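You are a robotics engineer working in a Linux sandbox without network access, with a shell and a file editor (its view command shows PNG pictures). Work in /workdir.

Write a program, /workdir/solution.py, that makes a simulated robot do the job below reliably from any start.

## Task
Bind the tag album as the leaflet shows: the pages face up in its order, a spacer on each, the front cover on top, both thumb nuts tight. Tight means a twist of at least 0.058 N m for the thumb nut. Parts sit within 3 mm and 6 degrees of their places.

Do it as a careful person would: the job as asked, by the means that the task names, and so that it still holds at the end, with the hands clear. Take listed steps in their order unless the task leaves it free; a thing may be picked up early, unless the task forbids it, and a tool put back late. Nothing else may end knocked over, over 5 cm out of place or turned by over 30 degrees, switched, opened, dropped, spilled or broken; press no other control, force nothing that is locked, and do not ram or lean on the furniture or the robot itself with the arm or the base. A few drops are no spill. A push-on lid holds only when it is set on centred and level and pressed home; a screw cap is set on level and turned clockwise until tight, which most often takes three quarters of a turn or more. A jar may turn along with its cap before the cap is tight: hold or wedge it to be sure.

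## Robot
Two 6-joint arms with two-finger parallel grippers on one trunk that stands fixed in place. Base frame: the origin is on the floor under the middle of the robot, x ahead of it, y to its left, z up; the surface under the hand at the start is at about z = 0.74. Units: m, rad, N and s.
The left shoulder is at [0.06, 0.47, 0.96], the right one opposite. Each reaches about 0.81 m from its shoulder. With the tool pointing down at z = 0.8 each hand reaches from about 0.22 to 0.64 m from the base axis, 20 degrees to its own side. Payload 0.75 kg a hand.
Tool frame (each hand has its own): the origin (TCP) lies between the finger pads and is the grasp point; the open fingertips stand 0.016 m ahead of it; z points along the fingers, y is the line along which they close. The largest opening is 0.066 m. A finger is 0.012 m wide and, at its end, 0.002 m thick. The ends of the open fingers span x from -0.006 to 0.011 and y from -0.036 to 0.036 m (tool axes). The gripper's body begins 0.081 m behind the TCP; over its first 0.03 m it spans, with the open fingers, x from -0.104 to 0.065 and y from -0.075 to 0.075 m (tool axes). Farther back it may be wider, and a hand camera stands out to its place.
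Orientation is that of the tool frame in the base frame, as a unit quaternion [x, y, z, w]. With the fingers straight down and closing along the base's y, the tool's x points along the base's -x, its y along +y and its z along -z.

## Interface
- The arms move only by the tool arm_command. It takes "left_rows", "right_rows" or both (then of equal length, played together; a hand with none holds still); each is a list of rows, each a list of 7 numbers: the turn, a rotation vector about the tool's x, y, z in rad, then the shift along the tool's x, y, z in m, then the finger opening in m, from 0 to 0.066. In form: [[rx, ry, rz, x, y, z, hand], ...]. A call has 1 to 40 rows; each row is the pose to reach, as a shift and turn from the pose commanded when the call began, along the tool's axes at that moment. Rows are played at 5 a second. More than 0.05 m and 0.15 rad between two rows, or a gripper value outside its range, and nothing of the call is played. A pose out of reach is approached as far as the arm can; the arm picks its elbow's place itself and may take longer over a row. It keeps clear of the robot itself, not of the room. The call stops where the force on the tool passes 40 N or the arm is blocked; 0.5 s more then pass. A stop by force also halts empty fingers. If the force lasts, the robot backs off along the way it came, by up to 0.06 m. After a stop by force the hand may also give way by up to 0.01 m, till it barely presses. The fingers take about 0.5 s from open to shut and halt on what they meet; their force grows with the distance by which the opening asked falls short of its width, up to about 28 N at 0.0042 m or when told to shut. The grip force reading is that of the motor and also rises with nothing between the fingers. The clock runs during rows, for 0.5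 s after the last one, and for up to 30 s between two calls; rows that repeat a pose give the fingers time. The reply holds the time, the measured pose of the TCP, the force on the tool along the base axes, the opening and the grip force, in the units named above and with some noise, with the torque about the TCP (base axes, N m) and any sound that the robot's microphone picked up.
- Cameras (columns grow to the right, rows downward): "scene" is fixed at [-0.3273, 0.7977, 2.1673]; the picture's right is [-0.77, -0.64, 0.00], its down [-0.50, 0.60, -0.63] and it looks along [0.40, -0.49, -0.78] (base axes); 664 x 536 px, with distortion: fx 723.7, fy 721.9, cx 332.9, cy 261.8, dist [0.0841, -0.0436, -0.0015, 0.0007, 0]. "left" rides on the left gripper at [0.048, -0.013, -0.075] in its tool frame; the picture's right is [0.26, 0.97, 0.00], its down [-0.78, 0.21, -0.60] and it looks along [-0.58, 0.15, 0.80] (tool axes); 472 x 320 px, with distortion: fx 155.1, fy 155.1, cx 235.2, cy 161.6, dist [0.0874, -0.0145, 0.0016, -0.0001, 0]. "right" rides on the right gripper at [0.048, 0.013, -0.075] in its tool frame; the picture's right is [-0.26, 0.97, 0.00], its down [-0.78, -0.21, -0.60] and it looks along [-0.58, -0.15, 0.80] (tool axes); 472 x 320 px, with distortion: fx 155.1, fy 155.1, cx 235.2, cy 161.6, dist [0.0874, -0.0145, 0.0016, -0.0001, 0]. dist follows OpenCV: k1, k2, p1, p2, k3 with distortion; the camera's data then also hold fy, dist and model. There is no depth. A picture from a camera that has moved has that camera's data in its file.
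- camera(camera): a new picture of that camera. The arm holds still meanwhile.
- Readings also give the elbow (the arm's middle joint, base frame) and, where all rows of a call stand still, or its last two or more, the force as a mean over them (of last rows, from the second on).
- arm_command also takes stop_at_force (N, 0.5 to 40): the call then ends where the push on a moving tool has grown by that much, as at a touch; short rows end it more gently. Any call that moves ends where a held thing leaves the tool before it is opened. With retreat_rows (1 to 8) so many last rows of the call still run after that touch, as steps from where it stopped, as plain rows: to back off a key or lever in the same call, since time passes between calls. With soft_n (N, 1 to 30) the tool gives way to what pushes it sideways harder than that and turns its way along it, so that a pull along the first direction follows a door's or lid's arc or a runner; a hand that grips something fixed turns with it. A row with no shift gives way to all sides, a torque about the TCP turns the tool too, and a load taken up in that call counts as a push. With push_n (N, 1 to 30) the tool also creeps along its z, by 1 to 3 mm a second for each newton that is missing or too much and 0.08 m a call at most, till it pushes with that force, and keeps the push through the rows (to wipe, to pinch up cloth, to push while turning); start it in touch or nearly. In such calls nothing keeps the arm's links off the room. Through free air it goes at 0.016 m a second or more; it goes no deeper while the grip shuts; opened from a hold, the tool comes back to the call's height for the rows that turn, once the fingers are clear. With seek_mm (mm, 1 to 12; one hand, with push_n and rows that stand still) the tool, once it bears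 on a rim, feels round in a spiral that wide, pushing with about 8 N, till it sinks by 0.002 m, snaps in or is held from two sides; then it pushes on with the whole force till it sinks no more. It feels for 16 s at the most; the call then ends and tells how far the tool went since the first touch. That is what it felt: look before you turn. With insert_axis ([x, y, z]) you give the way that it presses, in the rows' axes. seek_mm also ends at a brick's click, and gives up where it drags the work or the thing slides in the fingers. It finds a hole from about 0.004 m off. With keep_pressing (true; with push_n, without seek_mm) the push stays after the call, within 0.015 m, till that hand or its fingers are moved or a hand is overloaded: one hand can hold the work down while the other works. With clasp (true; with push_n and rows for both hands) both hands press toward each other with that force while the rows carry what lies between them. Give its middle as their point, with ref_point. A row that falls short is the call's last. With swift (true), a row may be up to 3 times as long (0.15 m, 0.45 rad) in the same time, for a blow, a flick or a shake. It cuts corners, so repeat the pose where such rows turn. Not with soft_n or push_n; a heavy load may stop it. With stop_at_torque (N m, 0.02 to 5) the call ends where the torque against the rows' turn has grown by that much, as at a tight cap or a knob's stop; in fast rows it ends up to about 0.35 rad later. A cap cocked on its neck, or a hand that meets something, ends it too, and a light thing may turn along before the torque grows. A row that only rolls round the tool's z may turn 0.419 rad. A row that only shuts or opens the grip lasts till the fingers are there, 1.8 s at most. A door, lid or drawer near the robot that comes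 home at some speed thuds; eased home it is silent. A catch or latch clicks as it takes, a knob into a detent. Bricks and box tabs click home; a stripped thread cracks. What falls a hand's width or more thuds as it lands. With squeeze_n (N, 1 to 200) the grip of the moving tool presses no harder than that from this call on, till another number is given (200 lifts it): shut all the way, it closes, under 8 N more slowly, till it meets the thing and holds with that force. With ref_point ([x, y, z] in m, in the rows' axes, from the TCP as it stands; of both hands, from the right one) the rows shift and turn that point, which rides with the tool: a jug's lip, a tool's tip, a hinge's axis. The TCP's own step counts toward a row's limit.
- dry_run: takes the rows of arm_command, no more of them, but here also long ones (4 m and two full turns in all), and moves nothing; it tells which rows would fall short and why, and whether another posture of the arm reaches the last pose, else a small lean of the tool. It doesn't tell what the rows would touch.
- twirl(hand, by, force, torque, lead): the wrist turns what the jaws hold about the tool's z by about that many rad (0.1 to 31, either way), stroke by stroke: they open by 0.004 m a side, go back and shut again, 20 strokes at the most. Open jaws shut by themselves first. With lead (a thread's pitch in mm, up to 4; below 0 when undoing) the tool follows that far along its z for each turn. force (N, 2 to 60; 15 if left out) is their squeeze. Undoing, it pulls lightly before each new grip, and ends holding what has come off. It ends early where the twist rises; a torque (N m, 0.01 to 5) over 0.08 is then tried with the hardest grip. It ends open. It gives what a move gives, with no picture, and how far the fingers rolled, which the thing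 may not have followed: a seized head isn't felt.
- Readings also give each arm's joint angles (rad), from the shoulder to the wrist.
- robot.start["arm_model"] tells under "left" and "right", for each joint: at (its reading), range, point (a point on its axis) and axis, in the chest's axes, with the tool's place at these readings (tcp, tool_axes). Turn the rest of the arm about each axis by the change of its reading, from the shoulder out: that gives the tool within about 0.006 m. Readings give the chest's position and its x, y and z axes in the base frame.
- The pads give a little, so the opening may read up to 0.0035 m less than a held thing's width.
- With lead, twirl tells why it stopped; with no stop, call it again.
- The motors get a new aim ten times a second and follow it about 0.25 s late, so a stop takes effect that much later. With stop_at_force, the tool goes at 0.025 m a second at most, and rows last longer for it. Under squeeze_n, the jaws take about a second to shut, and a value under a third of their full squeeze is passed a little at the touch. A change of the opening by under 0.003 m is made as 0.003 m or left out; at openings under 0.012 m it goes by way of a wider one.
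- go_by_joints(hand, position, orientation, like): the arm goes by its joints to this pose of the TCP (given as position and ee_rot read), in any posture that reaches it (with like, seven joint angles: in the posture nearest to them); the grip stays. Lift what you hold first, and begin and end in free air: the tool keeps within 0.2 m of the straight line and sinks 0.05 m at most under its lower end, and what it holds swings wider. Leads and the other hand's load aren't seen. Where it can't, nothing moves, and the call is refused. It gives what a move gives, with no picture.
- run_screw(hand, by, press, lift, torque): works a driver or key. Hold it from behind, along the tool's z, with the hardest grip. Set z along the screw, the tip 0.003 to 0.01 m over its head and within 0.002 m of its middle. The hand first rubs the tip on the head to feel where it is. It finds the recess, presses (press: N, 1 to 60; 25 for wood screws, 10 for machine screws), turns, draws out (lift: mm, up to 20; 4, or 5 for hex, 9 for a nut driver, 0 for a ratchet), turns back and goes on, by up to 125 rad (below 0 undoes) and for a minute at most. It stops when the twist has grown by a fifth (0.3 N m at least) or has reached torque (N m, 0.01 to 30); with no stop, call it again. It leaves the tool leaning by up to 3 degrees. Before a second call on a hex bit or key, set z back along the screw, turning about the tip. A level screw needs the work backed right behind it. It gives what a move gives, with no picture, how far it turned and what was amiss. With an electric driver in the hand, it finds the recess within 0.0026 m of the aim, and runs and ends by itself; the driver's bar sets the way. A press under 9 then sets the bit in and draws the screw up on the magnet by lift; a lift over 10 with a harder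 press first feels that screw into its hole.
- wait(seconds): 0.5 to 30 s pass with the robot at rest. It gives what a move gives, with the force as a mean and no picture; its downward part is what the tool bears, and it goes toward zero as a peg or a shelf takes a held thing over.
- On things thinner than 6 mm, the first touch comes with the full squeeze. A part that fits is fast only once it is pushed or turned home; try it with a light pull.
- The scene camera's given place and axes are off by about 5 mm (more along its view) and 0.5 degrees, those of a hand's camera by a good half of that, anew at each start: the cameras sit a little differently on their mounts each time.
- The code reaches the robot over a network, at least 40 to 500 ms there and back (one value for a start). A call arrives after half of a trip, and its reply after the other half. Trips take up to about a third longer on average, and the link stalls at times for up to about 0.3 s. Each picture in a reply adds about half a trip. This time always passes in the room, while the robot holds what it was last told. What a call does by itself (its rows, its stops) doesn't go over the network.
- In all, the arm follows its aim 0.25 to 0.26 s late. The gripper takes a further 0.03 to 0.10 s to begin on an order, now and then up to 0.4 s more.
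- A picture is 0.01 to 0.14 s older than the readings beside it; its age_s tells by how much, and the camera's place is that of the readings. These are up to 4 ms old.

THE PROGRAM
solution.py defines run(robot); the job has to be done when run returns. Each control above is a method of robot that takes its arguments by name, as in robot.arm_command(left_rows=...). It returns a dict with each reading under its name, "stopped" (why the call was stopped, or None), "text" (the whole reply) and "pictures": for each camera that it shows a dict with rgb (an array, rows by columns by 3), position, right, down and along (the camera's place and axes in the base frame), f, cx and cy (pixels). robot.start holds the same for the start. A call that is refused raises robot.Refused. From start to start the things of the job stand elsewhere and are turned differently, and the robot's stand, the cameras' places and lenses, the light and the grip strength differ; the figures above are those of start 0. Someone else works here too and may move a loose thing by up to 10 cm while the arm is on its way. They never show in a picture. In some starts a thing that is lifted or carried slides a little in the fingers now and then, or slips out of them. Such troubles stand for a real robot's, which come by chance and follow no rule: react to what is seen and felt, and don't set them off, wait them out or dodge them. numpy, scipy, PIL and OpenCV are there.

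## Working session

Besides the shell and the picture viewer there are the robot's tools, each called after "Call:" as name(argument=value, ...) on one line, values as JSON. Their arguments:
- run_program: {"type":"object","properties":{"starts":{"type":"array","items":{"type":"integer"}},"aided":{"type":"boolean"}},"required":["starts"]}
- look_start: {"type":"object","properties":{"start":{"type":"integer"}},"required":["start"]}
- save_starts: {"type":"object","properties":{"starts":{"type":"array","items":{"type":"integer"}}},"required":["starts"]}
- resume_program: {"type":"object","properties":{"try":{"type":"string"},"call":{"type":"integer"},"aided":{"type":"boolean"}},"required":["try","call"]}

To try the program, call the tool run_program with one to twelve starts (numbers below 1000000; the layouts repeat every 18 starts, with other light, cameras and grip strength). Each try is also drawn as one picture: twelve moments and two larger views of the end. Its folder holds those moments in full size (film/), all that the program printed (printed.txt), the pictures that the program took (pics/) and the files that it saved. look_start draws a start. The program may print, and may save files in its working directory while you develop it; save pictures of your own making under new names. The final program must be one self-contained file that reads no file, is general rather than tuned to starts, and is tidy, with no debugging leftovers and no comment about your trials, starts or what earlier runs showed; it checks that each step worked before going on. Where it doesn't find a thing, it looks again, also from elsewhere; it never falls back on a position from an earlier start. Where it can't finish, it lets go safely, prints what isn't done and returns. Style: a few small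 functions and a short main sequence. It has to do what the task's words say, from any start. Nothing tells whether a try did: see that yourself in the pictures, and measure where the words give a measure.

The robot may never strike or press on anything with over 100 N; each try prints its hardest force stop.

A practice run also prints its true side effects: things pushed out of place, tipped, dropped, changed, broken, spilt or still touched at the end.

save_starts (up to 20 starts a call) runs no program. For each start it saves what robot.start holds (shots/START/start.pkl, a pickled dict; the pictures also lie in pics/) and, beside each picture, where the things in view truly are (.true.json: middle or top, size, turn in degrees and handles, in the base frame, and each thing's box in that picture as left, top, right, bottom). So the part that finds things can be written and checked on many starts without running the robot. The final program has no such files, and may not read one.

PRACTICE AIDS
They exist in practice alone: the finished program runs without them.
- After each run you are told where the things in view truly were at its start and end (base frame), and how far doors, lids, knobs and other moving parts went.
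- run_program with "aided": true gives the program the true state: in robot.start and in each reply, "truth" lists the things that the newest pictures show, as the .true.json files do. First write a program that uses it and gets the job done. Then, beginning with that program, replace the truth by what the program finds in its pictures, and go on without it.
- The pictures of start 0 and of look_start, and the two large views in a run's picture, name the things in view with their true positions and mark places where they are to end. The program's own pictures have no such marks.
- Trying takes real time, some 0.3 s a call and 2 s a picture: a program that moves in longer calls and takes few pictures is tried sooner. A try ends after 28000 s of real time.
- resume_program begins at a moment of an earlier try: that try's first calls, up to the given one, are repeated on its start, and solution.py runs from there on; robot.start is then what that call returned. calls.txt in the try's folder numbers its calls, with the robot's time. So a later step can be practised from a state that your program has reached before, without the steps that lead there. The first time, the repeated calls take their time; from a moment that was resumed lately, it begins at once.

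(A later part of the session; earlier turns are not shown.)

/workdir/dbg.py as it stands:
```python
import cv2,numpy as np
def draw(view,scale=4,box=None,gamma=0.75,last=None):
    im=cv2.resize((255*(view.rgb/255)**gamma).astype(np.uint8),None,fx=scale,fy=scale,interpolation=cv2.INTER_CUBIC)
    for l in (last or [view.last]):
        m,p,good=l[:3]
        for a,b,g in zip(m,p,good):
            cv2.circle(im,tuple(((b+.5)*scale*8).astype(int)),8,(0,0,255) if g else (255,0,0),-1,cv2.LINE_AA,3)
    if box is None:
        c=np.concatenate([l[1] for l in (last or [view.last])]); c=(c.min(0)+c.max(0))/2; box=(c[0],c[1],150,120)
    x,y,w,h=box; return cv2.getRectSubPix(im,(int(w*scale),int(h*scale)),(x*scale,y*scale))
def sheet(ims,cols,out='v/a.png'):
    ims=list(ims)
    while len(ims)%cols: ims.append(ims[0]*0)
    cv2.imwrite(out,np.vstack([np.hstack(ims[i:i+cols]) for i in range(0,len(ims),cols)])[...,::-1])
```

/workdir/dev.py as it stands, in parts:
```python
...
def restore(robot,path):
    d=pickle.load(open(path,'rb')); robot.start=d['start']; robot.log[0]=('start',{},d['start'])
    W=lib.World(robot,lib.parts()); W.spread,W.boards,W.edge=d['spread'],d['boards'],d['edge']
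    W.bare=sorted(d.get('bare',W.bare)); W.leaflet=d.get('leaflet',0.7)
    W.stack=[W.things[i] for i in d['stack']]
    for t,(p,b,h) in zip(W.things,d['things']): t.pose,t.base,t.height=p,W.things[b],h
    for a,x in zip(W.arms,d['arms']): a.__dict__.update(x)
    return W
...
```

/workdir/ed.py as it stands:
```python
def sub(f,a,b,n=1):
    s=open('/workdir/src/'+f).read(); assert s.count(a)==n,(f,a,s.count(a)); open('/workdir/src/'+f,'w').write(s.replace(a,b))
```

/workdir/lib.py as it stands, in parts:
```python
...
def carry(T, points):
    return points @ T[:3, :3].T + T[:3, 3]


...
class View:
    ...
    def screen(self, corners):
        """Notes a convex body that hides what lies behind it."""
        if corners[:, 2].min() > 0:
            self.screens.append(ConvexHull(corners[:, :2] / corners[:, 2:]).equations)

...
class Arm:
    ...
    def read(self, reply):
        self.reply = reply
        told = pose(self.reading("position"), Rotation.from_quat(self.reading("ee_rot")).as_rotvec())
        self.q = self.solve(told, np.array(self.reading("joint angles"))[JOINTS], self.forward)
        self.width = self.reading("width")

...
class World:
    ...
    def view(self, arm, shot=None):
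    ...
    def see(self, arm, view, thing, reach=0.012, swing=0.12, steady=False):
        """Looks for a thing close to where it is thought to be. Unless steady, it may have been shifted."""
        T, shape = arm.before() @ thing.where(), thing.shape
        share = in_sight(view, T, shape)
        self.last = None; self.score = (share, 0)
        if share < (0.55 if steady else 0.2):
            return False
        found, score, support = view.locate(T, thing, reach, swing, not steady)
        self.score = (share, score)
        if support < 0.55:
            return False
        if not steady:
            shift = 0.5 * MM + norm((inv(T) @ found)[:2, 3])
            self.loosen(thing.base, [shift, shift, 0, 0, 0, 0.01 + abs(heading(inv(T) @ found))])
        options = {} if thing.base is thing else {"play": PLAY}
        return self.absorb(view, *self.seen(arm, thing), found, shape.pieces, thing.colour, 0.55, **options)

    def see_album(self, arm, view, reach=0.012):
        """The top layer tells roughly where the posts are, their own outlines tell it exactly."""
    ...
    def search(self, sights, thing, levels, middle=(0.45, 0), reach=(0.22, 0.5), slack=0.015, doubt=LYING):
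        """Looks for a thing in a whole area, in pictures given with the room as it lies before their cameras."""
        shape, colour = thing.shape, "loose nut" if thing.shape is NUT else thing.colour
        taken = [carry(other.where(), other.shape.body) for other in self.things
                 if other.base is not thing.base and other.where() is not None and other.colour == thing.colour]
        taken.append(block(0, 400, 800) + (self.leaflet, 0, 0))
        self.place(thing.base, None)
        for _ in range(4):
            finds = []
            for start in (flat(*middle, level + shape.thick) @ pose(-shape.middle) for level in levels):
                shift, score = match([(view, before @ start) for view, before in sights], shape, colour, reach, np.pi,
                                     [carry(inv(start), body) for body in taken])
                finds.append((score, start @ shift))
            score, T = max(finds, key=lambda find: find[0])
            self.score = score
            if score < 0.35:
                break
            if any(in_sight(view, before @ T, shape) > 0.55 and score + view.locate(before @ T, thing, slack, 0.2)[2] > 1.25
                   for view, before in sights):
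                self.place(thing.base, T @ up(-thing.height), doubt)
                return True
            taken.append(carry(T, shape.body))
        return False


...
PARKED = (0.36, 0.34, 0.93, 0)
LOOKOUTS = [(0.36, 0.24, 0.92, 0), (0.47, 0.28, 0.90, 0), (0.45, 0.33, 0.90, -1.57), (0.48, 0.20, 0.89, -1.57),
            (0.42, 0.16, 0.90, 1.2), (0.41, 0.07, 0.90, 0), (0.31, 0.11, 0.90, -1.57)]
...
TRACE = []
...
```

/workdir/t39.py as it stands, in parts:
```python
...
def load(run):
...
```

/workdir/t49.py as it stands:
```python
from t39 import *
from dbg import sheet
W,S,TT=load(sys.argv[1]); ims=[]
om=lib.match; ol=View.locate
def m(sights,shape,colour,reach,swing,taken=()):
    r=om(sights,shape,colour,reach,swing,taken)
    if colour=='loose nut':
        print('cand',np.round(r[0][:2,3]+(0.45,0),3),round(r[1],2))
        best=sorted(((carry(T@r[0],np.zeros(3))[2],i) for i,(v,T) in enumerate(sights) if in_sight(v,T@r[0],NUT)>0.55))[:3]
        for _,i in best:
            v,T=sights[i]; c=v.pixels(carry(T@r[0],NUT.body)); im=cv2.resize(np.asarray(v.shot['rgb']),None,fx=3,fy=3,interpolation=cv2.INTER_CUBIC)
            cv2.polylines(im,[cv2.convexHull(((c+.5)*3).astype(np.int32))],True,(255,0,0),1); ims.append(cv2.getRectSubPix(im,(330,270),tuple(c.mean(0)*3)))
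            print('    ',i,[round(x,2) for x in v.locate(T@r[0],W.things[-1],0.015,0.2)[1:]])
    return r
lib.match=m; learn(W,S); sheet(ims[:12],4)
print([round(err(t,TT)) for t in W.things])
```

```bash
cd /workdir; sed -e "s/colour=='loose nut'/colour==sys.argv[2]/; s/NUT/shape/g; s/W.things\[-1\]/Thing('',shape,colour)/; s/(330,270)/(480,400)/; s/fx=3,fy=3/fx=2,fy=2/; s/\*3)/*2)/g; s/ims\[:12\],4/ims[:6],3/" t49.py > t50.py; python3 t50.py 043_start11 green
```

```text
cand [0.319 0.321] 0.62
cand [0.45  0.012] 0.45
cand [ 0.451 -0.002] 0.45
cand [0.449 0.002] 0.45
cand [ 0.451 -0.002] 0.44
cand [0.449 0.002] 0.45
cand [ 0.451 -0.001] 0.44
cand [0.449 0.001] 0.45
cand [ 0.451 -0.001] 0.45
cand [0.449 0.001] 0.45
cand [ 0.451 -0.001] 0.45
cand [0.449 0.001] 0.45
cand [ 0.451 -0.001] 0.45
cand [0.449 0.001] 0.45
cand [ 0.45  -0.001] 0.45
cand [0.45  0.001] 0.45
cand [ 0.45  -0.001] 0.45
cand [0.45  0.001] 0.45
cand [ 0.45  -0.001] 0.45
cand [0.45  0.001] 0.45
cand [ 0.45  -0.001] 0.45
cand [0.45  0.001] 0.45
cand [ 0.45  -0.001] 0.45
cand [0.45  0.001] 0.45
cand [ 0.45  -0.001] 0.45
cand [0.45  0.001] 0.45
cand [ 0.45  -0.001] 0.45
cand [0.45  0.001] 0.45
cand [ 0.45  -0.001] 0.45
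cand [0.45  0.001] 0.45
cand [ 0.45  -0.001] 0.45
cand [0.45  0.001] 0.45
cand [ 0.45  -0.001] 0.45
cand [0.45  0.001] 0.45
cand [ 0.45  -0.001] 0.45
cand [0.45  0.001] 0.45
cand [ 0.45  -0.001] 0.45
cand [0.45  0.001] 0.45
cand [ 0.45  -0.001] 0.45
cand [0.45  0.001] 0.45
cand [ 0.45  -0.001] 0.45
cand [0.45  0.001] 0.45
cand [ 0.45  -0.001] 0.45
cand [0.45  0.001] 0.45
cand [ 0.45  -0.001] 0.45
cand [0.45  0.001] 0.45
cand [ 0.45  -0.001] 0.45
cand [0.45  0.001] 0.45
cand [ 0.45  -0.001] 0.45
cand [0.45  0.001] 0.45
cand [ 0.45  -0.001] 0.45
cand [0.45  0.001] 0.45
cand [ 0.45  -0.001] 0.45
cand [0.45  0.001] 0.45
cand [ 0.45  -0.001] 0.45
cand [0.45  0.001] 0.45
cand [ 0.45  -0.001] 0.45
cand [0.449 0.001] 0.45
cand [ 0.451 -0.001] 0.45
cand [0.449 0.001] 0.45
cand [ 0.451 -0.001] 0.45
cand [0.449 0.001] 0.45
cand [ 0.451 -0.001] 0.45
cand [0.449 0.001] 0.45
cand [ 0.451 -0.001] 0.45
cand [0.449 0.002] 0.45
cand [ 0.451 -0.002] 0.45
cand [0.449 0.002] 0.45
cand [ 0.451 -0.002] 0.45
cand [0.449 0.002] 0.45
cand [ 0.451 -0.002] 0.45
cand [0.449 0.002] 0.45
cand [ 0.451 -0.002] 0.45
cand [0.449 0.002] 0.45
cand [ 0.451 -0.002] 0.45
cand [0.449 0.002] 0.45
cand [ 0.451 -0.002] 0.45
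cand [0.449 0.002] 0.45
cand [ 0.451 -0.002] 0.45
cand [0.449 0.002] 0.45
cand [ 0.451 -0.002] 0.45
cand [0.449 0.002] 0.45
cand [ 0.451 -0.002] 0.45
cand [0.449 0.002] 0.45
cand [ 0.451 -0.002] 0.45
cand [0.449 0.002] 0.45
cand [ 0.451 -0.002] 0.45
cand [0.449 0.002] 0.45
cand [ 0.451 -0.002] 0.45
cand [0.449 0.002] 0.45
cand [ 0.451 -0.002] 0.45
cand [0.449 0.002] 0.45
cand [ 0.451 -0.002] 0.44
cand [0.449 0.002] 0.45
cand [ 0.451 -0.002] 0.44
cand [0.449 0.002] 0.45
cand [ 0.451 -0.002] 0.44
cand [0.449 0.002] 0.45
cand [ 0.45  -0.001] 0.44
cand [0.45  0.001] 0.45
cand [ 0.45  -0.001] 0.44
cand [0.45  0.001] 0.45
cand [ 0.45  -0.001] 0.44
cand [0.45  0.001] 0.45
cand [ 0.45  -0.001] 0.44
cand [0.45  0.001] 0.45
cand [ 0.45  -0.001] 0.44
cand [0.45  0.001] 0.45
cand [ 0.45  -0.001] 0.44
cand [0.45  0.001] 0.45
cand [ 0.45  -0.001] 0.44
cand [0.45  0.001] 0.45
cand [ 0.45  -0.001] 0.44
cand [0.45  0.001] 0.45
cand [ 0.45  -0.001] 0.44
cand [0.45  0.001] 0.45
cand [ 0.45  -0.001] 0.45
cand [0.45  0.001] 0.45
cand [ 0.45  -0.001] 0.45
cand [0.45  0.001] 0.45
cand [ 0.45  -0.002] 0.45
cand [0.45  0.002] 0.45
cand [ 0.45  -0.002] 0.45
cand [0.45  0.002] 0.45
cand [ 0.45  -0.002] 0.45
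cand [0.45  0.002] 0.45
cand [ 0.45  -0.002] 0.45
cand [0.45  0.002] 0.45
cand [ 0.45  -0.002] 0.45
cand [0.45  0.002] 0.45
cand [ 0.45  -0.002] 0.45
cand [0.45  0.002] 0.45
cand [ 0.45  -0.002] 0.45
cand [0.45  0.002] 0.45
cand [ 0.45  -0.002] 0.45
cand [0.45  0.002] 0.45
cand [ 0.45  -0.002] 0.45
cand [0.45  0.002] 0.45
cand [ 0.45  -0.002] 0.45
cand [0.45  0.002] 0.45
cand [ 0.45  -0.002] 0.45
cand [0.45  0.002] 0.45
cand [ 0.45  -0.002] 0.45
cand [0.45  0.002] 0.45
cand [ 0.45  -0.002] 0.45
cand [0.45  0.002] 0.45
cand [ 0.45  -0.002] 0.45
cand [0.45  0.002] 0.45
cand [ 0.45  -0.002] 0.45
cand [0.45  0.002] 0.45
cand [ 0.45  -0.002] 0.45
cand [0.45  0.002] 0.45
cand [ 0.45  -0.002] 0.45
cand [0.45  0.002] 0.45
cand [ 0.45  -0.002] 0.45
cand [0.45  0.002] 0.45
cand [ 0.45  -0.002] 0.45
cand [0.45  0.002] 0.45
cand [ 0.45  -0.002] 0.45
cand [0.45  0.002] 0.45
cand [ 0.45  -0.002] 0.45
cand [0.45  0.002] 0.45
cand [ 0.45  -0.002] 0.45
cand [0.45  0.002] 0.45
cand [ 0.45  -0.002] 0.45
cand [0.45  0.002] 0.45
cand [ 0.45  -0.002] 0.45
cand [0.45  0.002] 0.45
cand [ 0.45  -0.002] 0.45
cand [0.45  0.002] 0.45
cand [ 0.45  -0.002] 0.45
cand [0.45  0.002] 0.45
cand [ 0.45  -0.002] 0.45
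cand [0.45  0.002] 0.45
cand [ 0.45  -0.002] 0.45
cand [0.45  0.002] 0.45
cand [ 0.45  -0.002] 0.45
cand [0.45  0.002] 0.45
cand [ 0.45  -0.002] 0.45
cand [0.45  0.002] 0.45
cand [ 0.45  -0.002] 0.45
cand [0.45  0.002] 0.45
cand [ 0.45  -0.002] 0.45
cand [0.45  0.002] 0.45
cand [ 0.45  -0.002] 0.45
cand [0.45  0.002] 0.45
cand [ 0.45  -0.002] 0.45
cand [0.45  0.002] 0.45
cand [ 0.45  -0.002] 0.45
cand [0.45  0.002] 0.45
cand [ 0.45  -0.002] 0.45
cand [0.45  0.002] 0.45
cand [ 0.45  -0.002] 0.45
cand [0.45  0.002] 0.45
cand [ 0.45  -0.002] 0.45
cand [0.45  0.002] 0.45
cand [ 0.45  -0.002] 0.45
cand [0.45  0.002] 0.45
cand [ 0.45  -0.002] 0.45
cand [0.45  0.002] 0.45
cand [ 0.45  -0.002] 0.45
cand [0.45  0.002] 0.45
cand [ 0.45  -0.002] 0.45
cand [0.45  0.002] 0.45
cand [ 0.45  -0.002] 0.45
cand [0.45  0.002] 0.45
cand [ 0.45  -0.002] 0.45
cand [0.45  0.002] 0.45
cand [ 0.45  -0.002] 0.45
cand [0.45  0.002] 0.45
cand [ 0.45  -0.002] 0.45
cand [0.45  0.002] 0.45
cand [ 0.45  -0.002] 0.45
cand [0.45  0.002] 0.45
cand [ 0.45  -0.002] 0.45
cand [0.45  0.002] 0.45
cand [ 0.45  -0.002] 0.45
cand [0.45  0.002] 0.45
cand [ 0.45  -0.002] 0.45
cand [0.45  0.002] 0.45
cand [ 0.45  -0.002] 0.45
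cand [0.45  0.002] 0.45
cand [ 0.45  -0.002] 0.45
cand [0.45  0.002] 0.45
cand [ 0.45  -0.002] 0.45
cand [0.45  0.002] 0.45
cand [ 0.45  -0.002] 0.45
cand [0.45  0.002] 0.45
cand [ 0.45  -0.002] 0.45
cand [0.45  0.002] 0.45
cand [ 0.45  -0.002] 0.45
cand [0.45  0.002] 0.45
cand [ 0.45  -0.002] 0.45
cand [0.45  0.002] 0.45
cand [ 0.45  -0.002] 0.45
cand [0.45  0.002] 0.45
cand [ 0.45  -0.002] 0.45
cand [0.45  0.002] 0.45
cand [ 0.45  -0.002] 0.45
cand [0.45  0.002] 0.45
cand [ 0.45  -0.002] 0.45
cand [0.45  0.002] 0.45
cand [ 0.45  -0.002] 0.45
cand [0.45  0.002] 0.45
cand [ 0.45  -0.002] 0.45
cand [0.45  0.002] 0.45
cand [ 0.45  -0.002] 0.45
cand [0.45  0.002] 0.45
cand [ 0.45  -0.002] 0.45
cand [0.45  0.002] 0.45
cand [ 0.45  -0.002] 0.45
cand [0.45  0.002] 0.45
cand [ 0.45  -0.002] 0.45
cand [0.45  0.002] 0.45
cand [ 0.45  -0.002] 0.45
cand [0.45  0.002] 0.45
cand [ 0.45  -0.002] 0.45
cand [0.45  0.002] 0.45
cand [ 0.45  -0.002] 0.45
cand [0.45  0.002] 0.45
cand [ 0.45  -0.002] 0.45
cand [0.45  0.002] 0.45
cand [ 0.45  -0.002] 0.45
cand [0.45  0.002] 0.45
cand [ 0.45  -0.002] 0.45
cand [0.45  0.002] 0.45
cand [ 0.45  -0.002] 0.45
cand [0.45  0.002] 0.45
cand [ 0.45  -0.002] 0.45
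cand [0.45  0.002] 0.45
cand [ 0.45  -0.002] 0.45
cand [0.45  0.002] 0.45
cand [ 0.45  -0.002] 0.45
cand [0.45  0.002] 0.45
cand [ 0.45  -0.002] 0.45
cand [0.45  0.002] 0.45
cand [ 0.45  -0.002] 0.45
cand [0.45  0.002] 0.45
cand [ 0.45  -0.002] 0.45
cand [0.45  0.002] 0.45
cand [ 0.45  -0.002] 0.45
cand [0.45  0.002] 0.45
cand [ 0.45  -0.002] 0.45
cand [0.45  0.002] 0.45
cand [ 0.45  -0.002] 0.45
cand [0.45  0.002] 0.45
cand [ 0.45  -0.002] 0.45
cand [0.45  0.002] 0.45
cand [ 0.45  -0.002] 0.45
cand [0.45  0.002] 0.45
cand [ 0.45  -0.002] 0.45
cand [0.45  0.002] 0.45
cand [ 0.45  -0.002] 0.45
cand [0.45  0.002] 0.45
cand [ 0.45  -0.002] 0.45
cand [0.45  0.002] 0.45
cand [ 0.45  -0.002] 0.45
cand [0.45  0.002] 0.45
cand [ 0.45  -0.002] 0.45
cand [0.45  0.002] 0.45
cand [ 0.45  -0.002] 0.45
cand [0.45  0.002] 0.45
cand [ 0.45  -0.002] 0.45
cand [0.45  0.002] 0.45
cand [ 0.45  -0.002] 0.45
cand [0.45  0.002] 0.45
cand [ 0.45  -0.002] 0.45
cand [0.45  0.002] 0.45
cand [ 0.45  -0.002] 0.45
cand [0.45  0.002] 0.45
cand [ 0.45  -0.002] 0.45
cand [0.45  0.002] 0.45
cand [ 0.45  -0.002] 0.45
cand [0.45  0.002] 0.45
cand [ 0.45  -0.002] 0.45
cand [0.45  0.002] 0.45
cand [ 0.45  -0.002] 0.45
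cand [0.45  0.002] 0.45
cand [ 0.45  -0.002] 0.45
cand [0.45  0.002] 0.45
cand [ 0.45  -0.002] 0.45
cand [0.45  0.002] 0.45
cand [ 0.45  -0.002] 0.45
cand [0.45  0.002] 0.45
cand [ 0.45  -0.002] 0.45
cand [0.45  0.002] 0.45
cand [ 0.45  -0.002] 0.45
cand [0.45  0.002] 0.45
cand [ 0.45  -0.002] 0.45
cand [0.45  0.002] 0.45
cand [ 0.45  -0.002] 0.45
cand [0.45  0.002] 0.45
cand [ 0.45  -0.002] 0.45
cand [0.45  0.002] 0.45
cand [ 0.45  -0.002] 0.45
cand [0.45  0.002] 0.45
cand [ 0.45  -0.002] 0.45
cand [0.45  0.002] 0.45
cand [ 0.45  -0.002] 0.45
cand [0.45  0.002] 0.45
cand [ 0.45  -0.002] 0.45
cand [0.45  0.002] 0.45
cand [ 0.45  -0.002] 0.45
cand [0.45  0.002] 0.45
cand [ 0.45  -0.002] 0.45
cand [0.45  0.002] 0.45
cand [ 0.45  -0.002] 0.45
cand [0.45  0.002] 0.45
cand [ 0.45  -0.002] 0.45
cand [0.45  0.002] 0.45
cand [ 0.45  -0.002] 0.45
cand [0.45  0.002] 0.45
cand [ 0.45  -0.002] 0.45
cand [0.45  0.002] 0.45
cand [ 0.45  -0.002] 0.45
cand [0.45  0.002] 0.45
cand [ 0.45  -0.002] 0.45
cand [0.45  0.002] 0.45
cand [ 0.45  -0.002] 0.45
cand [0.45  0.002] 0.45
cand [ 0.45  -0.002] 0.45
cand [0.45  0.002] 0.45
cand [ 0.45  -0.002] 0.45
cand [0.45  0.002] 0.45
cand [ 0.45  -0.002] 0.45
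cand [0.45  0.002] 0.45
cand [ 0.45  -0.002] 0.45
cand [0.45  0.002] 0.45
cand [ 0.45  -0.002] 0.45
cand [0.45  0.002] 0.45
cand [ 0.45  -0.002] 0.45
cand [0.45  0.002] 0.45
cand [ 0.45  -0.002] 0.45
cand [0.45  0.002] 0.45
cand [ 0.45  -0.002] 0.45
cand [0.45  0.002] 0.45
cand [ 0.45  -0.002] 0.45
cand [0.45  0.002] 0.45
cand [ 0.45  -0.002] 0.45
cand [0.45  0.002] 0.45
cand [ 0.45  -0.002] 0.45
cand [0.45  0.002] 0.45
cand [ 0.45  -0.002] 0.45
cand [0.45  0.002] 0.45
cand [ 0.45  -0.002] 0.45
cand [0.45  0.002] 0.45
cand [ 0.45  -0.002] 0.45
cand [0.45  0.002] 0.45
cand [ 0.45  -0.002] 0.45
cand [0.45  0.002] 0.45
cand [ 0.45  -0.002] 0.45
cand [0.45  0.002] 0.45
cand [ 0.45  -0.002] 0.45
cand [0.45  0.002] 0.45
cand [ 0.45  -0.002] 0.45
cand [0.45  0.002] 0.45
cand [ 0.45  -0.002] 0.45
cand [0.45  0.002] 0.45
cand [ 0.45  -0.002] 0.45
cand [0.45  0.002] 0.45
cand [ 0.45  -0.002] 0.45
cand [0.45  0.002] 0.45
cand [ 0.45  -0.002] 0.45
cand [0.45  0.002] 0.45
cand [ 0.45  -0.002] 0.45
cand [0.45  0.002] 0.45
cand [ 0.45  -0.002] 0.45
cand [0.45  0.002] 0.45
cand [ 0.45  -0.002] 0.45
cand [0.45  0.002] 0.45
cand [ 0.45  -0.002] 0.45
cand [0.45  0.002] 0.45
cand [ 0.45  -0.002] 0.45
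cand [0.45  0.002] 0.45
cand [ 0.45  -0.002] 0.45
cand [0.45  0.002] 0.45
cand [ 0.45  -0.002] 0.45
cand [0.45  0.002] 0.45
cand [ 0.45  -0.002] 0.45
cand [0.45  0.002] 0.45
cand [ 0.45  -0.002] 0.45
cand [0.45  0.002] 0.45
cand [ 0.45  -0.002] 0.45
cand [0.45  0.002] 0.45
cand [ 0.45  -0.002] 0.45
cand [0.45  0.002] 0.45
cand [ 0.45  -0.002] 0.45
cand [0.45  0.002] 0.45
cand [ 0.45  -0.002] 0.45
cand [0.45  0.002] 0.45
cand [ 0.45  -0.002] 0.45
cand [0.45  0.002] 0.45
cand [ 0.45  -0.002] 0.45
cand [0.45  0.002] 0.45
cand [ 0.45  -0.002] 0.45
cand [0.45  0.002] 0.45
cand [ 0.45  -0.002] 0.45
cand [0.45  0.002] 0.45
cand [ 0.45  -0.002] 0.45
cand [0.45  0.002] 0.45
cand [ 0.45  -0.002] 0.45
cand [0.45  0.002] 0.45
cand [ 0.45  -0.002] 0.45
cand [0.45  0.002] 0.45
cand [ 0.45  -0.002] 0.45
cand [0.45  0.002] 0.45
cand [ 0.45  -0.002] 0.45
cand [0.45  0.002] 0.45
cand [ 0.45  -0.002] 0.45
cand [0.45  0.002] 0.45
cand [ 0.45  -0.002] 0.45
cand [0.45  0.002] 0.45
cand [ 0.45  -0.002] 0.45
cand [0.45  0.002] 0.45
cand [ 0.45  -0.002] 0.45
cand [0.45  0.002] 0.45
cand [ 0.45  -0.002] 0.45
cand [0.45  0.002] 0.45
cand [ 0.45  -0.002] 0.45
cand [0.45  0.002] 0.45
cand [ 0.45  -0.002] 0.45
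cand [0.45  0.002] 0.45
cand [ 0.45  -0.002] 0.45
cand [0.45  0.002] 0.45
cand [ 0.45  -0.002] 0.45
cand [0.45  0.002] 0.45
cand [ 0.45  -0.002] 0.45
cand [0.45  0.002] 0.45
cand [ 0.45  -0.002] 0.45
cand [0.45  0.002] 0.45
cand [ 0.45  -0.002] 0.45
cand [0.45  0.002] 0.45
cand [ 0.45  -0.002] 0.45
cand [0.45  0.002] 0.45
cand [ 0.45  -0.002] 0.45
cand [0.45  0.002] 0.45
cand [ 0.45  -0.002] 0.45
cand [0.45  0.002] 0.45
cand [ 0.45  -0.002] 0.45
cand [0.45  0.002] 0.45
cand [ 0.45  -0.002] 0.45
cand [0.45  0.002] 0.45
cand [ 0.45  -0.002] 0.45
cand [0.45  0.002] 0.45
cand [ 0.45  -0.002] 0.45
cand [0.45  0.002] 0.45
cand [ 0.45  -0.002] 0.45
cand [0.45  0.002] 0.45
cand [ 0.45  -0.002] 0.45
cand [0.45  0.002] 0.45
cand [ 0.45  -0.002] 0.45
cand [0.45  0.002] 0.45
cand [ 0.45  -0.002] 0.45
cand [0.45  0.002] 0.45
cand Traceback (most recent call last):
  File "/workdir/t50.py", line 15, in <module>
    lib.match=m; learn(W,S); sheet(ims[:6],3)
                 ~~~~~^^^^^
  File "/workdir/lib.py", line 696, in learn
    world.search(views, thing, [level], reach=(0.22, 0.16 if thing.shape is BACK else 0.5), slack=reach)
    ~~~~~~~~~~~~^^^^^^^^^^^^^^^^^^^^^^^^^^^^^^^^^^^^^^^^^^^^^^^^^^^^^^^^^^^^^^^^^^^^^^^^^^^^^^^^^^^^^^^^
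  File "/workdir/lib.py", line 623, in search
    shift, score = match([(view, before @ start) for view, before in sights], shape, colour, reach, np.pi,
                   ~~~~~^^^^^^^^^^^^^^^^^^^^^^^^^^^^^^^^^^^^^^^^^^^^^^^^^^^^^^^^^^^^^^^^^^^^^^^^^^^^^^^^^^
                         [carry(inv(start), body) for body in taken])
                         ^^^^^^^^^^^^^^^^^^^^^^^^^^^^^^^^^^^^^^^^^^^^
  File "/workdir/t50.py", line 13, in m
    print('    ',i,[round(x,2) for x in v.locate(T@r[0],Thing('',shape,colour),0.015,0.2)[1:]])
                                        ~~~~~~~~^^^^^^^^^^^^^^^^^^^^^^^^^^^^^^^^^^^^^^^^^
  File "/workdir/lib.py", line 216, in locate
    shift, score = match([(self, T)], thing.shape, thing.colour, reach, swing)
                   ~~~~~^^^^^^^^^^^^^^^^^^^^^^^^^^^^^^^^^^^^^^^^^^^^^^^^^^^^^^
  File "/workdir/t50.py", line 13, in m
    print('    ',i,[round(x,2) for x in v.locate(T@r[0],Thing('',shape,colour),0.015,0.2)[1:]])
                                        ~~~~~~~~^^^^^^^^^^^^^^^^^^^^^^^^^^^^^^^^^^^^^^^^^
  File "/workdir/lib.py", line 216, in locate
    shift, score = match([(self, T)], thing.shape, thing.colour, reach, swing)
                   ~~~~~^^^^^^^^^^^^^^^^^^^^^^^^^^^^^^^^^^^^^^^^^^^^^^^^^^^^^^
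  File "/workdir/t50.py", line 13, in m
    print('    ',i,[round(x,2) for x in v.locate(T@r[0],Thing('',shape,colour),0.015,0.2)[1:]])
                                        ~~~~~~~~^^^^^^^^^^^^^^^^^^^^^^^^^^^^^^^^^^^^^^^^^
  File "/workdir/lib.py", line 216, in locate
    shift, score = match([(self, T)], thing.shape, thing.colour, reach, swing)
                   ~~~~~^^^^^^^^^^^^^^^^^^^^^^^^^^^^^^^^^^^^^^^^^^^^^^^^^^^^^^
  File "/workdir/t50.py", line 13, in m
    print('    ',i,[round(x,2) for x in v.locate(T@r[0],Thing('',shape,colour),0.015,0.2)[1:]])
                                        ~~~~~~~~^^^^^^^^^^^^^^^^^^^^^^^^^^^^^^^^^^^^^^^^^
  File "/workdir/lib.py", line 216, in locate
    shift, score = match([(self, T)], thing.shape, thing.colour, reach, swing)
                   ~~~~~^^^^^^^^^^^^^^^^^^^^^^^^^^^^^^^^^^^^^^^^^^^^^^^^^^^^^^
  File "/workdir/t50.py", line 13, in m
    print('    ',i,[round(x,2) for x in v.locate(T@r[0],Thing('',shape,colour),0.015,0.2)[1:]])
                                        ~~~~~~~~^^^^^^^^^^^^^^^^^^^^^^^^^^^^^^^^^^^^^^^^^
  File "/workdir/lib.py", line 216, in locate
    shift, score = match([(self, T)], thing.shape, thing.colour, reach, swing)
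                   ~~~~~^^^^^^^^^^^^^^^^^^^^^^^^^^^^^^^^^^^^^^^^^^^^^^^^^^^^^^
  File "/workdir/t50.py", line 13, in m
    print('    ',i,[round(x,2) for x in v.locate(T@r[0],Thing('',shape,colour),0.015,0.2)[1:]])
                                        ~~~~~~~~^^^^^^^^^^^^^^^^^^^^^^^^^^^^^^^^^^^^^^^^^
  File "/workdir/lib.py", line 216, in locate
    shift, score = match([(self, T)], thing.shape, thing.colour, reach, swing)
                   ~~~~~^^^^^^^^^^^^^^^^^^^^^^^^^^^^^^^^^^^^^^^^^^^^^^^^^^^^^^
  File "/workdir/t50.py", line 13, in m
    print('    ',i,[round(x,2) for x in v.locate(T@r[0],Thing('',shape,colour),0.015,0.2)[1:]])
                                        ~~~~~~~~^^^^^^^^^^^^^^^^^^^^^^^^^^^^^^^^^^^^^^^^^
  File "/workdir/lib.py", line 216, in locate
    shift, score = match([(self, T)], thing.shape, thing.colour, reach, swing)
                   ~~~~~^^^^^^^^^^^^^^^^^^^^^^^^^^^^^^^^^^^^^^^^^^^^^^^^^^^^^^
  File "/workdir/t50.py", line 13, in m
    print('    ',i,[round(x,2) for x in v.locate(T@r[0],Thing('',shape,colour),0.015,0.2)[1:]])
                                        ~~~~~~~~^^^^^^^^^^^^^^^^^^^^^^^^^^^^^^^^^^^^^^^^^
  File "/workdir/lib.py", line 216, in locate
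    shift, score = match([(self, T)], thing.shape, thing.colour, reach, swing)
                   ~~~~~^^^^^^^^^^^^^^^^^^^^^^^^^^^^^^^^^^^^^^^^^^^^^^^^^^^^^^
  File "/workdir/t50.py", line 13, in m
    print('    ',i,[round(x,2) for x in v.locate(T@r[0],Thing('',shape,colour),0.015,0.2)[1:]])
                                        ~~~~~~~~^^^^^^^^^^^^^^^^^^^^^^^^^^^^^^^^^^^^^^^^^
  File "/workdir/lib.py", line 216, in locate
    shift, score = match([(self, T)], thing.shape, thing.colour, reach, swing)
                   ~~~~~^^^^^^^^^^^^^^^^^^^^^^^^^^^^^^^^^^^^^^^^^^^^^^^^^^^^^^
  File "/workdir/t50.py", line 13, in m
    print('    ',i,[round(x,2) for x in v.locate(T@r[0],Thing('',shape,colour),0.015,0.2)[1:]])
                                        ~~~~~~~~^^^^^^^^^^^^^^^^^^^^^^^^^^^^^^^^^^^^^^^^^
  File "/workdir/lib.py", line 216, in locate
    shift, score = match([(self, T)], thing.shape, thing.colour, reach, swing)
                   ~~~~~^^^^^^^^^^^^^^^^^^^^^^^^^^^^^^^^^^^^^^^^^^^^^^^^^^^^^^
  File "/workdir/t50.py", line 13, in m
    print('    ',i,[round(x,2) for x in v.locate(T@r[0],Thing('',shape,colour),0.015,0.2)[1:]])
                                        ~~~~~~~~^^^^^^^^^^^^^^^^^^^^^^^^^^^^^^^^^^^^^^^^^
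  File "/workdir/lib.py", line 216, in locate
    shift, score = match([(self, T)], thing.shape, thing.colour, reach, swing)
                   ~~~~~^^^^^^^^^^^^^^^^^^^^^^^^^^^^^^^^^^^^^^^^^^^^^^^^^^^^^^
  File "/workdir/t50.py", line 13, in m
    print('    ',i,[round(x,2) for x in v.locate(T@r[0],Thing('',shape,colour),0.015,0.2)[1:]])
                                        ~~~~~~~~^^^^^^^^^^^^^^^^^^^^^^^^^^^^^^^^^^^^^^^^^
  File "/workdir/lib.py", line 216, in locate
    shift, score = match([(self, T)], thing.shape, thing.colour, reach, swing)
                   ~~~~~^^^^^^^^^^^^^^^^^^^^^^^^^^^^^^^^^^^^^^^^^^^^^^^^^^^^^^
  File "/workdir/t50.py", line 13, in m
    print('    ',i,[round(x,2) for x in v.locate(T@r[0],Thing('',shape,colour),0.015,0.2)[1:]])
                                        ~~~~~~~~^^^^^^^^^^^^^^^^^^^^^^^^^^^^^^^^^^^^^^^^^
  File "/workdir/lib.py", line 216, in locate
    shift, score = match([(self, T)], thing.shape, thing.colour, reach, swing)
                   ~~~~~^^^^^^^^^^^^^^^^^^^^^^^^^^^^^^^^^^^^^^^^^^^^^^^^^^^^^^
  File "/workdir/t50.py", line 13, in m
    print('    ',i,[round(x,2) for x in v.locate(T@r[0],Thing('',shape,colour),0.015,0.2)[1:]])
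                                        ~~~~~~~~^^^^^^^^^^^^^^^^^^^^^^^^^^^^^^^^^^^^^^^^^
  File "/workdir/lib.py", line 216, in locate
    shift, score = match([(self, T)], thing.shape, thing.colour, reach, swing)
                   ~~~~~^^^^^^^^^^^^^^^^^^^^^^^^^^^^^^^^^^^^^^^^^^^^^^^^^^^^^^
  File "/workdir/t50.py", line 13, in m
    print('    ',i,[round(x,2) for x in v.locate(T@r[0],Thing('',shape,colour),0.015,0.2)[1:]])
                                        ~~~~~~~~^^^^^^^^^^^^^^^^^^^^^^^^^^^^^^^^^^^^^^^^^
  File "/workdir/lib.py", line 216, in locate
    shift, score = match([(self, T)], thing.shape, thing.colour, reach, swing)
                   ~~~~~^^^^^^^^^^^^^^^^^^^^^^^^^^^^^^^^^^^^^^^^^^^^^^^^^^^^^^
  File "/workdir/t50.py", line 13, in m
    print('    ',i,[round(x,2) for x in v.locate(T@r[0],Thing('',shape,colour),0.015,0.2)[1:]])
                                        ~~~~~~~~^^^^^^^^^^^^^^^^^^^^^^^^^^^^^^^^^^^^^^^^^
  File "/workdir/lib.py", line 216, in locate
    shift, score = match([(self, T)], thing.shape, thing.colour, reach, swing)
                   ~~~~~^^^^^^^^^^^^^^^^^^^^^^^^^^^^^^^^^^^^^^^^^^^^^^^^^^^^^^
  File "/workdir/t50.py", line 13, in m
    print('    ',i,[round(x,2) for x in v.locate(T@r[0],Thing('',shape,colour),0.015,0.2)[1:]])
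                                        ~~~~~~~~^^^^^^^^^^^^^^^^^^^^^^^^^^^^^^^^^^^^^^^^^
  File "/workdir/lib.py", line 216, in locate
    shift, score = match([(self, T)], thing.shape, thing.colour, reach, swing)
                   ~~~~~^^^^^^^^^^^^^^^^^^^^^^^^^^^^^^^^^^^^^^^^^^^^^^^^^^^^^^
  File "/workdir/t50.py", line 13, in m
    print('    ',i,[round(x,2) for x in v.locate(T@r[0],Thing('',shape,colour),0.015,0.2)[1:]])
                                        ~~~~~~~~^^^^^^^^^^^^^^^^^^^^^^^^^^^^^^^^^^^^^^^^^
  File "/workdir/lib.py", line 216, in locate
    shift, score = match([(self, T)], thing.shape, thing.colour, reach, swing)
                   ~~~~~^^^^^^^^^^^^^^^^^^^^^^^^^^^^^^^^^^^^^^^^^^^^^^^^^^^^^^
  File "/workdir/t50.py", line 13, in m
    print('    ',i,[round(x,2) for x in v.locate(T@r[0],Thing('',shape,colour),0.015,0.2)[1:]])
                                        ~~~~~~~~^^^^^^^^^^^^^^^^^^^^^^^^^^^^^^^^^^^^^^^^^
  File "/workdir/lib.py", line 216, in locate
    shift, score = match([(self, T)], thing.shape, thing.colour, reach, swing)
< truncated lines 126-2883 >
...^^^^^^^^^^^^^^^^
  File "/workdir/lib.py", line 216, in locate
    shift, score = match([(self, T)], thing.shape, thing.colour, reach, swing)
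                   ~~~~~^^^^^^^^^^^^^^^^^^^^^^^^^^^^^^^^^^^^^^^^^^^^^^^^^^^^^^
  File "/workdir/t50.py", line 13, in m
    print('    ',i,[round(x,2) for x in v.locate(T@r[0],Thing('',shape,colour),0.015,0.2)[1:]])
                                        ~~~~~~~~^^^^^^^^^^^^^^^^^^^^^^^^^^^^^^^^^^^^^^^^^
  File "/workdir/lib.py", line 216, in locate
    shift, score = match([(self, T)], thing.shape, thing.colour, reach, swing)
                   ~~~~~^^^^^^^^^^^^^^^^^^^^^^^^^^^^^^^^^^^^^^^^^^^^^^^^^^^^^^
  File "/workdir/t50.py", line 13, in m
    print('    ',i,[round(x,2) for x in v.locate(T@r[0],Thing('',shape,colour),0.015,0.2)[1:]])
                                        ~~~~~~~~^^^^^^^^^^^^^^^^^^^^^^^^^^^^^^^^^^^^^^^^^
  File "/workdir/lib.py", line 216, in locate
    shift, score = match([(self, T)], thing.shape, thing.colour, reach, swing)
                   ~~~~~^^^^^^^^^^^^^^^^^^^^^^^^^^^^^^^^^^^^^^^^^^^^^^^^^^^^^^
  File "/workdir/t50.py", line 13, in m
    print('    ',i,[round(x,2) for x in v.locate(T@r[0],Thing('',shape,colour),0.015,0.2)[1:]])
                                        ~~~~~~~~^^^^^^^^^^^^^^^^^^^^^^^^^^^^^^^^^^^^^^^^^
  File "/workdir/lib.py", line 216, in locate
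    shift, score = match([(self, T)], thing.shape, thing.colour, reach, swing)
                   ~~~~~^^^^^^^^^^^^^^^^^^^^^^^^^^^^^^^^^^^^^^^^^^^^^^^^^^^^^^
  File "/workdir/t50.py", line 13, in m
    print('    ',i,[round(x,2) for x in v.locate(T@r[0],Thing('',shape,colour),0.015,0.2)[1:]])
                                        ~~~~~~~~^^^^^^^^^^^^^^^^^^^^^^^^^^^^^^^^^^^^^^^^^
  File "/workdir/lib.py", line 216, in locate
    shift, score = match([(self, T)], thing.shape, thing.colour, reach, swing)
                   ~~~~~^^^^^^^^^^^^^^^^^^^^^^^^^^^^^^^^^^^^^^^^^^^^^^^^^^^^^^
  File "/workdir/t50.py", line 13, in m
    print('    ',i,[round(x,2) for x in v.locate(T@r[0],Thing('',shape,colour),0.015,0.2)[1:]])
                                        ~~~~~~~~^^^^^^^^^^^^^^^^^^^^^^^^^^^^^^^^^^^^^^^^^
  File "/workdir/lib.py", line 216, in locate
    shift, score = match([(self, T)], thing.shape, thing.colour, reach, swing)
                   ~~~~~^^^^^^^^^^^^^^^^^^^^^^^^^^^^^^^^^^^^^^^^^^^^^^^^^^^^^^
  File "/workdir/t50.py", line 13, in m
    print('    ',i,[round(x,2) for x in v.locate(T@r[0],Thing('',shape,colour),0.015,0.2)[1:]])
                                        ~~~~~~~~^^^^^^^^^^^^^^^^^^^^^^^^^^^^^^^^^^^^^^^^^
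  File "/workdir/lib.py", line 216, in locate
    shift, score = match([(self, T)], thing.shape, thing.colour, reach, swing)
                   ~~~~~^^^^^^^^^^^^^^^^^^^^^^^^^^^^^^^^^^^^^^^^^^^^^^^^^^^^^^
  File "/workdir/t50.py", line 13, in m
    print('    ',i,[round(x,2) for x in v.locate(T@r[0],Thing('',shape,colour),0.015,0.2)[1:]])
                                        ~~~~~~~~^^^^^^^^^^^^^^^^^^^^^^^^^^^^^^^^^^^^^^^^^
  File "/workdir/lib.py", line 216, in locate
    shift, score = match([(self, T)], thing.shape, thing.colour, reach, swing)
                   ~~~~~^^^^^^^^^^^^^^^^^^^^^^^^^^^^^^^^^^^^^^^^^^^^^^^^^^^^^^
  File "/workdir/t50.py", line 13, in m
    print('    ',i,[round(x,2) for x in v.locate(T@r[0],Thing('',shape,colour),0.015,0.2)[1:]])
                                        ~~~~~~~~^^^^^^^^^^^^^^^^^^^^^^^^^^^^^^^^^^^^^^^^^
  File "/workdir/lib.py", line 216, in locate
    shift, score = match([(self, T)], thing.shape, thing.colour, reach, swing)
                   ~~~~~^^^^^^^^^^^^^^^^^^^^^^^^^^^^^^^^^^^^^^^^^^^^^^^^^^^^^^
  File "/workdir/t50.py", line 13, in m
    print('    ',i,[round(x,2) for x in v.locate(T@r[0],Thing('',shape,colour),0.015,0.2)[1:]])
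                                        ~~~~~~~~^^^^^^^^^^^^^^^^^^^^^^^^^^^^^^^^^^^^^^^^^
  File "/workdir/lib.py", line 216, in locate
    shift, score = match([(self, T)], thing.shape, thing.colour, reach, swing)
                   ~~~~~^^^^^^^^^^^^^^^^^^^^^^^^^^^^^^^^^^^^^^^^^^^^^^^^^^^^^^
  File "/workdir/t50.py", line 13, in m
    print('    ',i,[round(x,2) for x in v.locate(T@r[0],Thing('',shape,colour),0.015,0.2)[1:]])
                                        ~~~~~~~~^^^^^^^^^^^^^^^^^^^^^^^^^^^^^^^^^^^^^^^^^
  File "/workdir/lib.py", line 216, in locate
    shift, score = match([(self, T)], thing.shape, thing.colour, reach, swing)
                   ~~~~~^^^^^^^^^^^^^^^^^^^^^^^^^^^^^^^^^^^^^^^^^^^^^^^^^^^^^^
  File "/workdir/t50.py", line 13, in m
    print('    ',i,[round(x,2) for x in v.locate(T@r[0],Thing('',shape,colour),0.015,0.2)[1:]])
                                        ~~~~~~~~^^^^^^^^^^^^^^^^^^^^^^^^^^^^^^^^^^^^^^^^^
  File "/workdir/lib.py", line 216, in locate
    shift, score = match([(self, T)], thing.shape, thing.colour, reach, swing)
                   ~~~~~^^^^^^^^^^^^^^^^^^^^^^^^^^^^^^^^^^^^^^^^^^^^^^^^^^^^^^
  File "/workdir/t50.py", line 13, in m
    print('    ',i,[round(x,2) for x in v.locate(T@r[0],Thing('',shape,colour),0.015,0.2)[1:]])
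                                        ~~~~~~~~^^^^^^^^^^^^^^^^^^^^^^^^^^^^^^^^^^^^^^^^^
  File "/workdir/lib.py", line 216, in locate
    shift, score = match([(self, T)], thing.shape, thing.colour, reach, swing)
                   ~~~~~^^^^^^^^^^^^^^^^^^^^^^^^^^^^^^^^^^^^^^^^^^^^^^^^^^^^^^
  File "/workdir/t50.py", line 13, in m
    print('    ',i,[round(x,2) for x in v.locate(T@r[0],Thing('',shape,colour),0.015,0.2)[1:]])
                                        ~~~~~~~~^^^^^^^^^^^^^^^^^^^^^^^^^^^^^^^^^^^^^^^^^
  File "/workdir/lib.py", line 216, in locate
    shift, score = match([(self, T)], thing.shape, thing.colour, reach, swing)
                   ~~~~~^^^^^^^^^^^^^^^^^^^^^^^^^^^^^^^^^^^^^^^^^^^^^^^^^^^^^^
  File "/workdir/t50.py", line 13, in m
    print('    ',i,[round(x,2) for x in v.locate(T@r[0],Thing('',shape,colour),0.015,0.2)[1:]])
                                        ~~~~~~~~^^^^^^^^^^^^^^^^^^^^^^^^^^^^^^^^^^^^^^^^^
  File "/workdir/lib.py", line 216, in locate
    shift, score = match([(self, T)], thing.shape, thing.colour, reach, swing)
                   ~~~~~^^^^^^^^^^^^^^^^^^^^^^^^^^^^^^^^^^^^^^^^^^^^^^^^^^^^^^
  File "/workdir/t50.py", line 13, in m
    print('    ',i,[round(x,2) for x in v.locate(T@r[0],Thing('',shape,colour),0.015,0.2)[1:]])
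                                        ~~~~~~~~^^^^^^^^^^^^^^^^^^^^^^^^^^^^^^^^^^^^^^^^^
  File "/workdir/lib.py", line 216, in locate
    shift, score = match([(self, T)], thing.shape, thing.colour, reach, swing)
                   ~~~~~^^^^^^^^^^^^^^^^^^^^^^^^^^^^^^^^^^^^^^^^^^^^^^^^^^^^^^
  File "/workdir/t50.py", line 8, in m
    print('cand',np.round(r[0][:2,3]+(0.45,0),3),round(r[1],2))
    ~~~~~^^^^^^^^^^^^^^^^^^^^^^^^^^^^^^^^^^^^^^^^^^^^^^^^^^^^^^
    return array2string(a, max_line_width, precision, suppress_small, ' ', "")
    return _array2string(a, options, separator, prefix)
    return f(self, *args, **kwargs)
    format_function = _get_format_function(data, **options)
    return formatdict['float']()
           ~~~~~~~~~~~~~~~~~~~^^
    'float': lambda: FloatingFormat(
                     ~~~~~~~~~~~~~~^
        data, precision, floatmode, suppress, sign, legacy=legacy),
        ^^^^^^^^^^^^^^^^^^^^^^^^^^^^^^^^^^^^^^^^^^^^^^^^^^^^^^^^^^
    self.fillFormat(data)
    ~~~~~~~~~~~~~~~^^^^^^
    max_val = np.max(abs_non_zero)
RecursionError: maximum recursion depth exceeded
```

View /workdir/v/a.png

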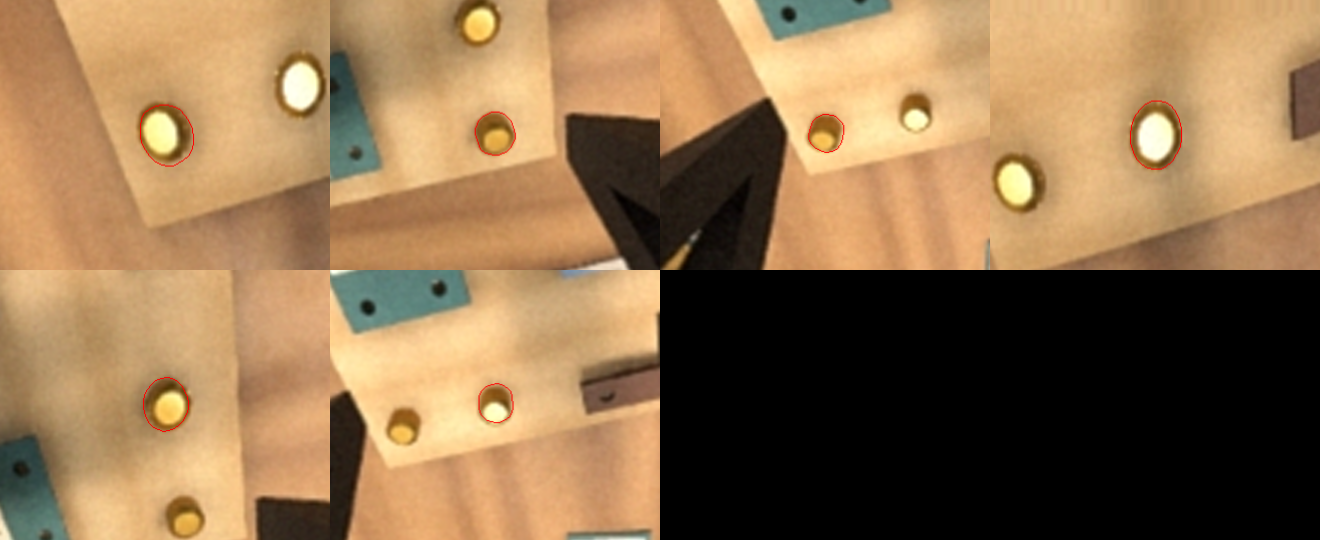

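```bash
cd /workdir; sed -i "s/if colour==sys.argv\[2\]:/if colour==sys.argv[2] and swing>3:/" t50.py; python3 t50.py 043_start11 green 2>&1 | tail -20 | cut -c1-150
```

```text
cand [0.319 0.321] 0.62
     2 [0.45, np.float64(0.94)]
     4 [0.5, np.float64(0.8)]
cand [0.344 0.353] 0.8
cand [0.444 0.361] 0.25
     2 [0.18, np.float64(0.99)]
     5 [0.24, 0.0]
     0 [0.28, np.float64(0.96)]
[4, 5, 5, 3, 7, 999, 3, 4, 6, 5, 3, 5, 5, 5]
```

```bash
cd /workdir; python3 - <<'E'
from ed import sub
sub('e_world.py','if share < (0.55 if steady else 0.2):','if share < (0.55 if steady else 0.09):')
sub('e_world.py','before @ T, shape) > 0.55 and','before @ T, shape) > 0.45 and')
sub('f_survey.py','[(0.36, 0.24, 0.92, 0),','[(0.33, 0.25, 0.92, 0),')
E
sh mk.sh; cat > t51.py <<'E'
"""t51.py run snap tracelo tracehi: redo see_album on logged 'top' pictures"""
import sys,pickle,numpy as np
from lib import *
import lib,dev
run=sys.argv[1]; L=pickle.load(open(f'runs/{run}/log.pkl','rb')); F=pickle.load(open(f'runs/{run}/fits.pkl','rb'))
class R: log=[None]
for j,(tag,rgb,last,n) in enumerate(F):
    if tag!='top' or not int(sys.argv[3])<=n<=int(sys.argv[4]): continue
    i=[i for i,(nm,k,c) in enumerate(L) if nm=='camera' and np.array_equal(c['pictures'][k['camera']]['rgb'],rgb)][0]
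    W=dev.restore(R,f'runs/{run}/snap_{sys.argv[2]}.pkl'); side=L[i][1]['camera']; arm=W.arms[side=='right']; arm.read(L[i-1][2])
    v=W.view(arm,L[i][2]['pictures'][side])
    if F[j-1][0]=='held': v.screen(carry(F[j-1][2][5],F[j-1][2][6][0][0]))
    lib.TRACE.clear(); print(n,W.see_album(arm,v),lib.TRACE)
E
python3 t51.py 043_start12 laid 50 160 2>&1 | tail -20 | cut -c1-220
```

```text
52 True ['  see top [0.15, 0.63] 0.95 [-1.93, -0.38, 0.87, 0.05, 1.45, 0.84]', '  see posts [0.15, 0.63] 0.67 [0.0, 0.0, -0.1, -3.3, 14.1, -0.2]']
55 True ['  see top [0.15, 0.59] 1.0 [-1.56, -0.62, 1.33, 0.13, 1.38, 1.12]', '  see posts [0.15, 0.59] None None']
84 True ['  see top [0.18, 0.63] 0.95 [-1.96, -0.36, 0.89, 0.12, 1.34, 1.47]', '  see posts [0.18, 0.63] 0.74 [0.0, 0.0, -0.2, -1.0, 12.2, -1.6]']
87 True ['  see top [0.25, 0.78] 0.98 [-1.74, -0.59, 1.2, 0.11, 1.56, 0.6]', '  see posts [0.25, 0.78] 0.74 [0.0, 0.0, -0.1, 0.3, 6.4, -1.6]']
91 True ['  see top [0.15, 0.67] 0.61 [-2.0, 5.2, -0.5, 0.1, -0.4, 0.7]', '  see posts [0.15, 0.67] 0.2 [-0.09, -0.08, -0.68, 1.65, -2.51, -1.01]']
94 True ['  see top [0.15, 0.69] 0.98 [-1.63, -0.55, 1.24, 0.19, 1.45, 0.55]', '  see posts [0.15, 0.69] None None']
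121 True ['  see top [0.15, 0.68] 1.0 [-1.99, -0.6, 0.86, -0.01, 1.31, -0.06]', '  see posts [0.15, 0.68] 0.86 [0.0, 0.0, -0.1, -2.2, 12.7, -0.6]']
124 True ['  see top [0.15, 0.66] 0.98 [-1.44, -0.41, 1.35, 0.08, 1.43, 0.89]', '  see posts [0.15, 0.66] 0.67 [0.0, 0.1, 0.1, -3.0, 4.2, -1.7]']
152 True ['  see top [0.2, 0.62] 0.93 [-2.01, -0.48, 0.62, 0.05, 1.18, 0.71]', '  see posts [0.2, 0.62] 0.79 [0.0, 0.0, -0.1, -3.4, 13.2, -0.4]']
155 True ['  see top [0.15, 0.7] 1.0 [-1.39, -0.6, 1.22, 0.09, 1.24, -0.25]', '  see posts [0.15, 0.7] 0.69 [0.0, 0.1, 0.1, -2.9, 4.2, -1.8]']
```

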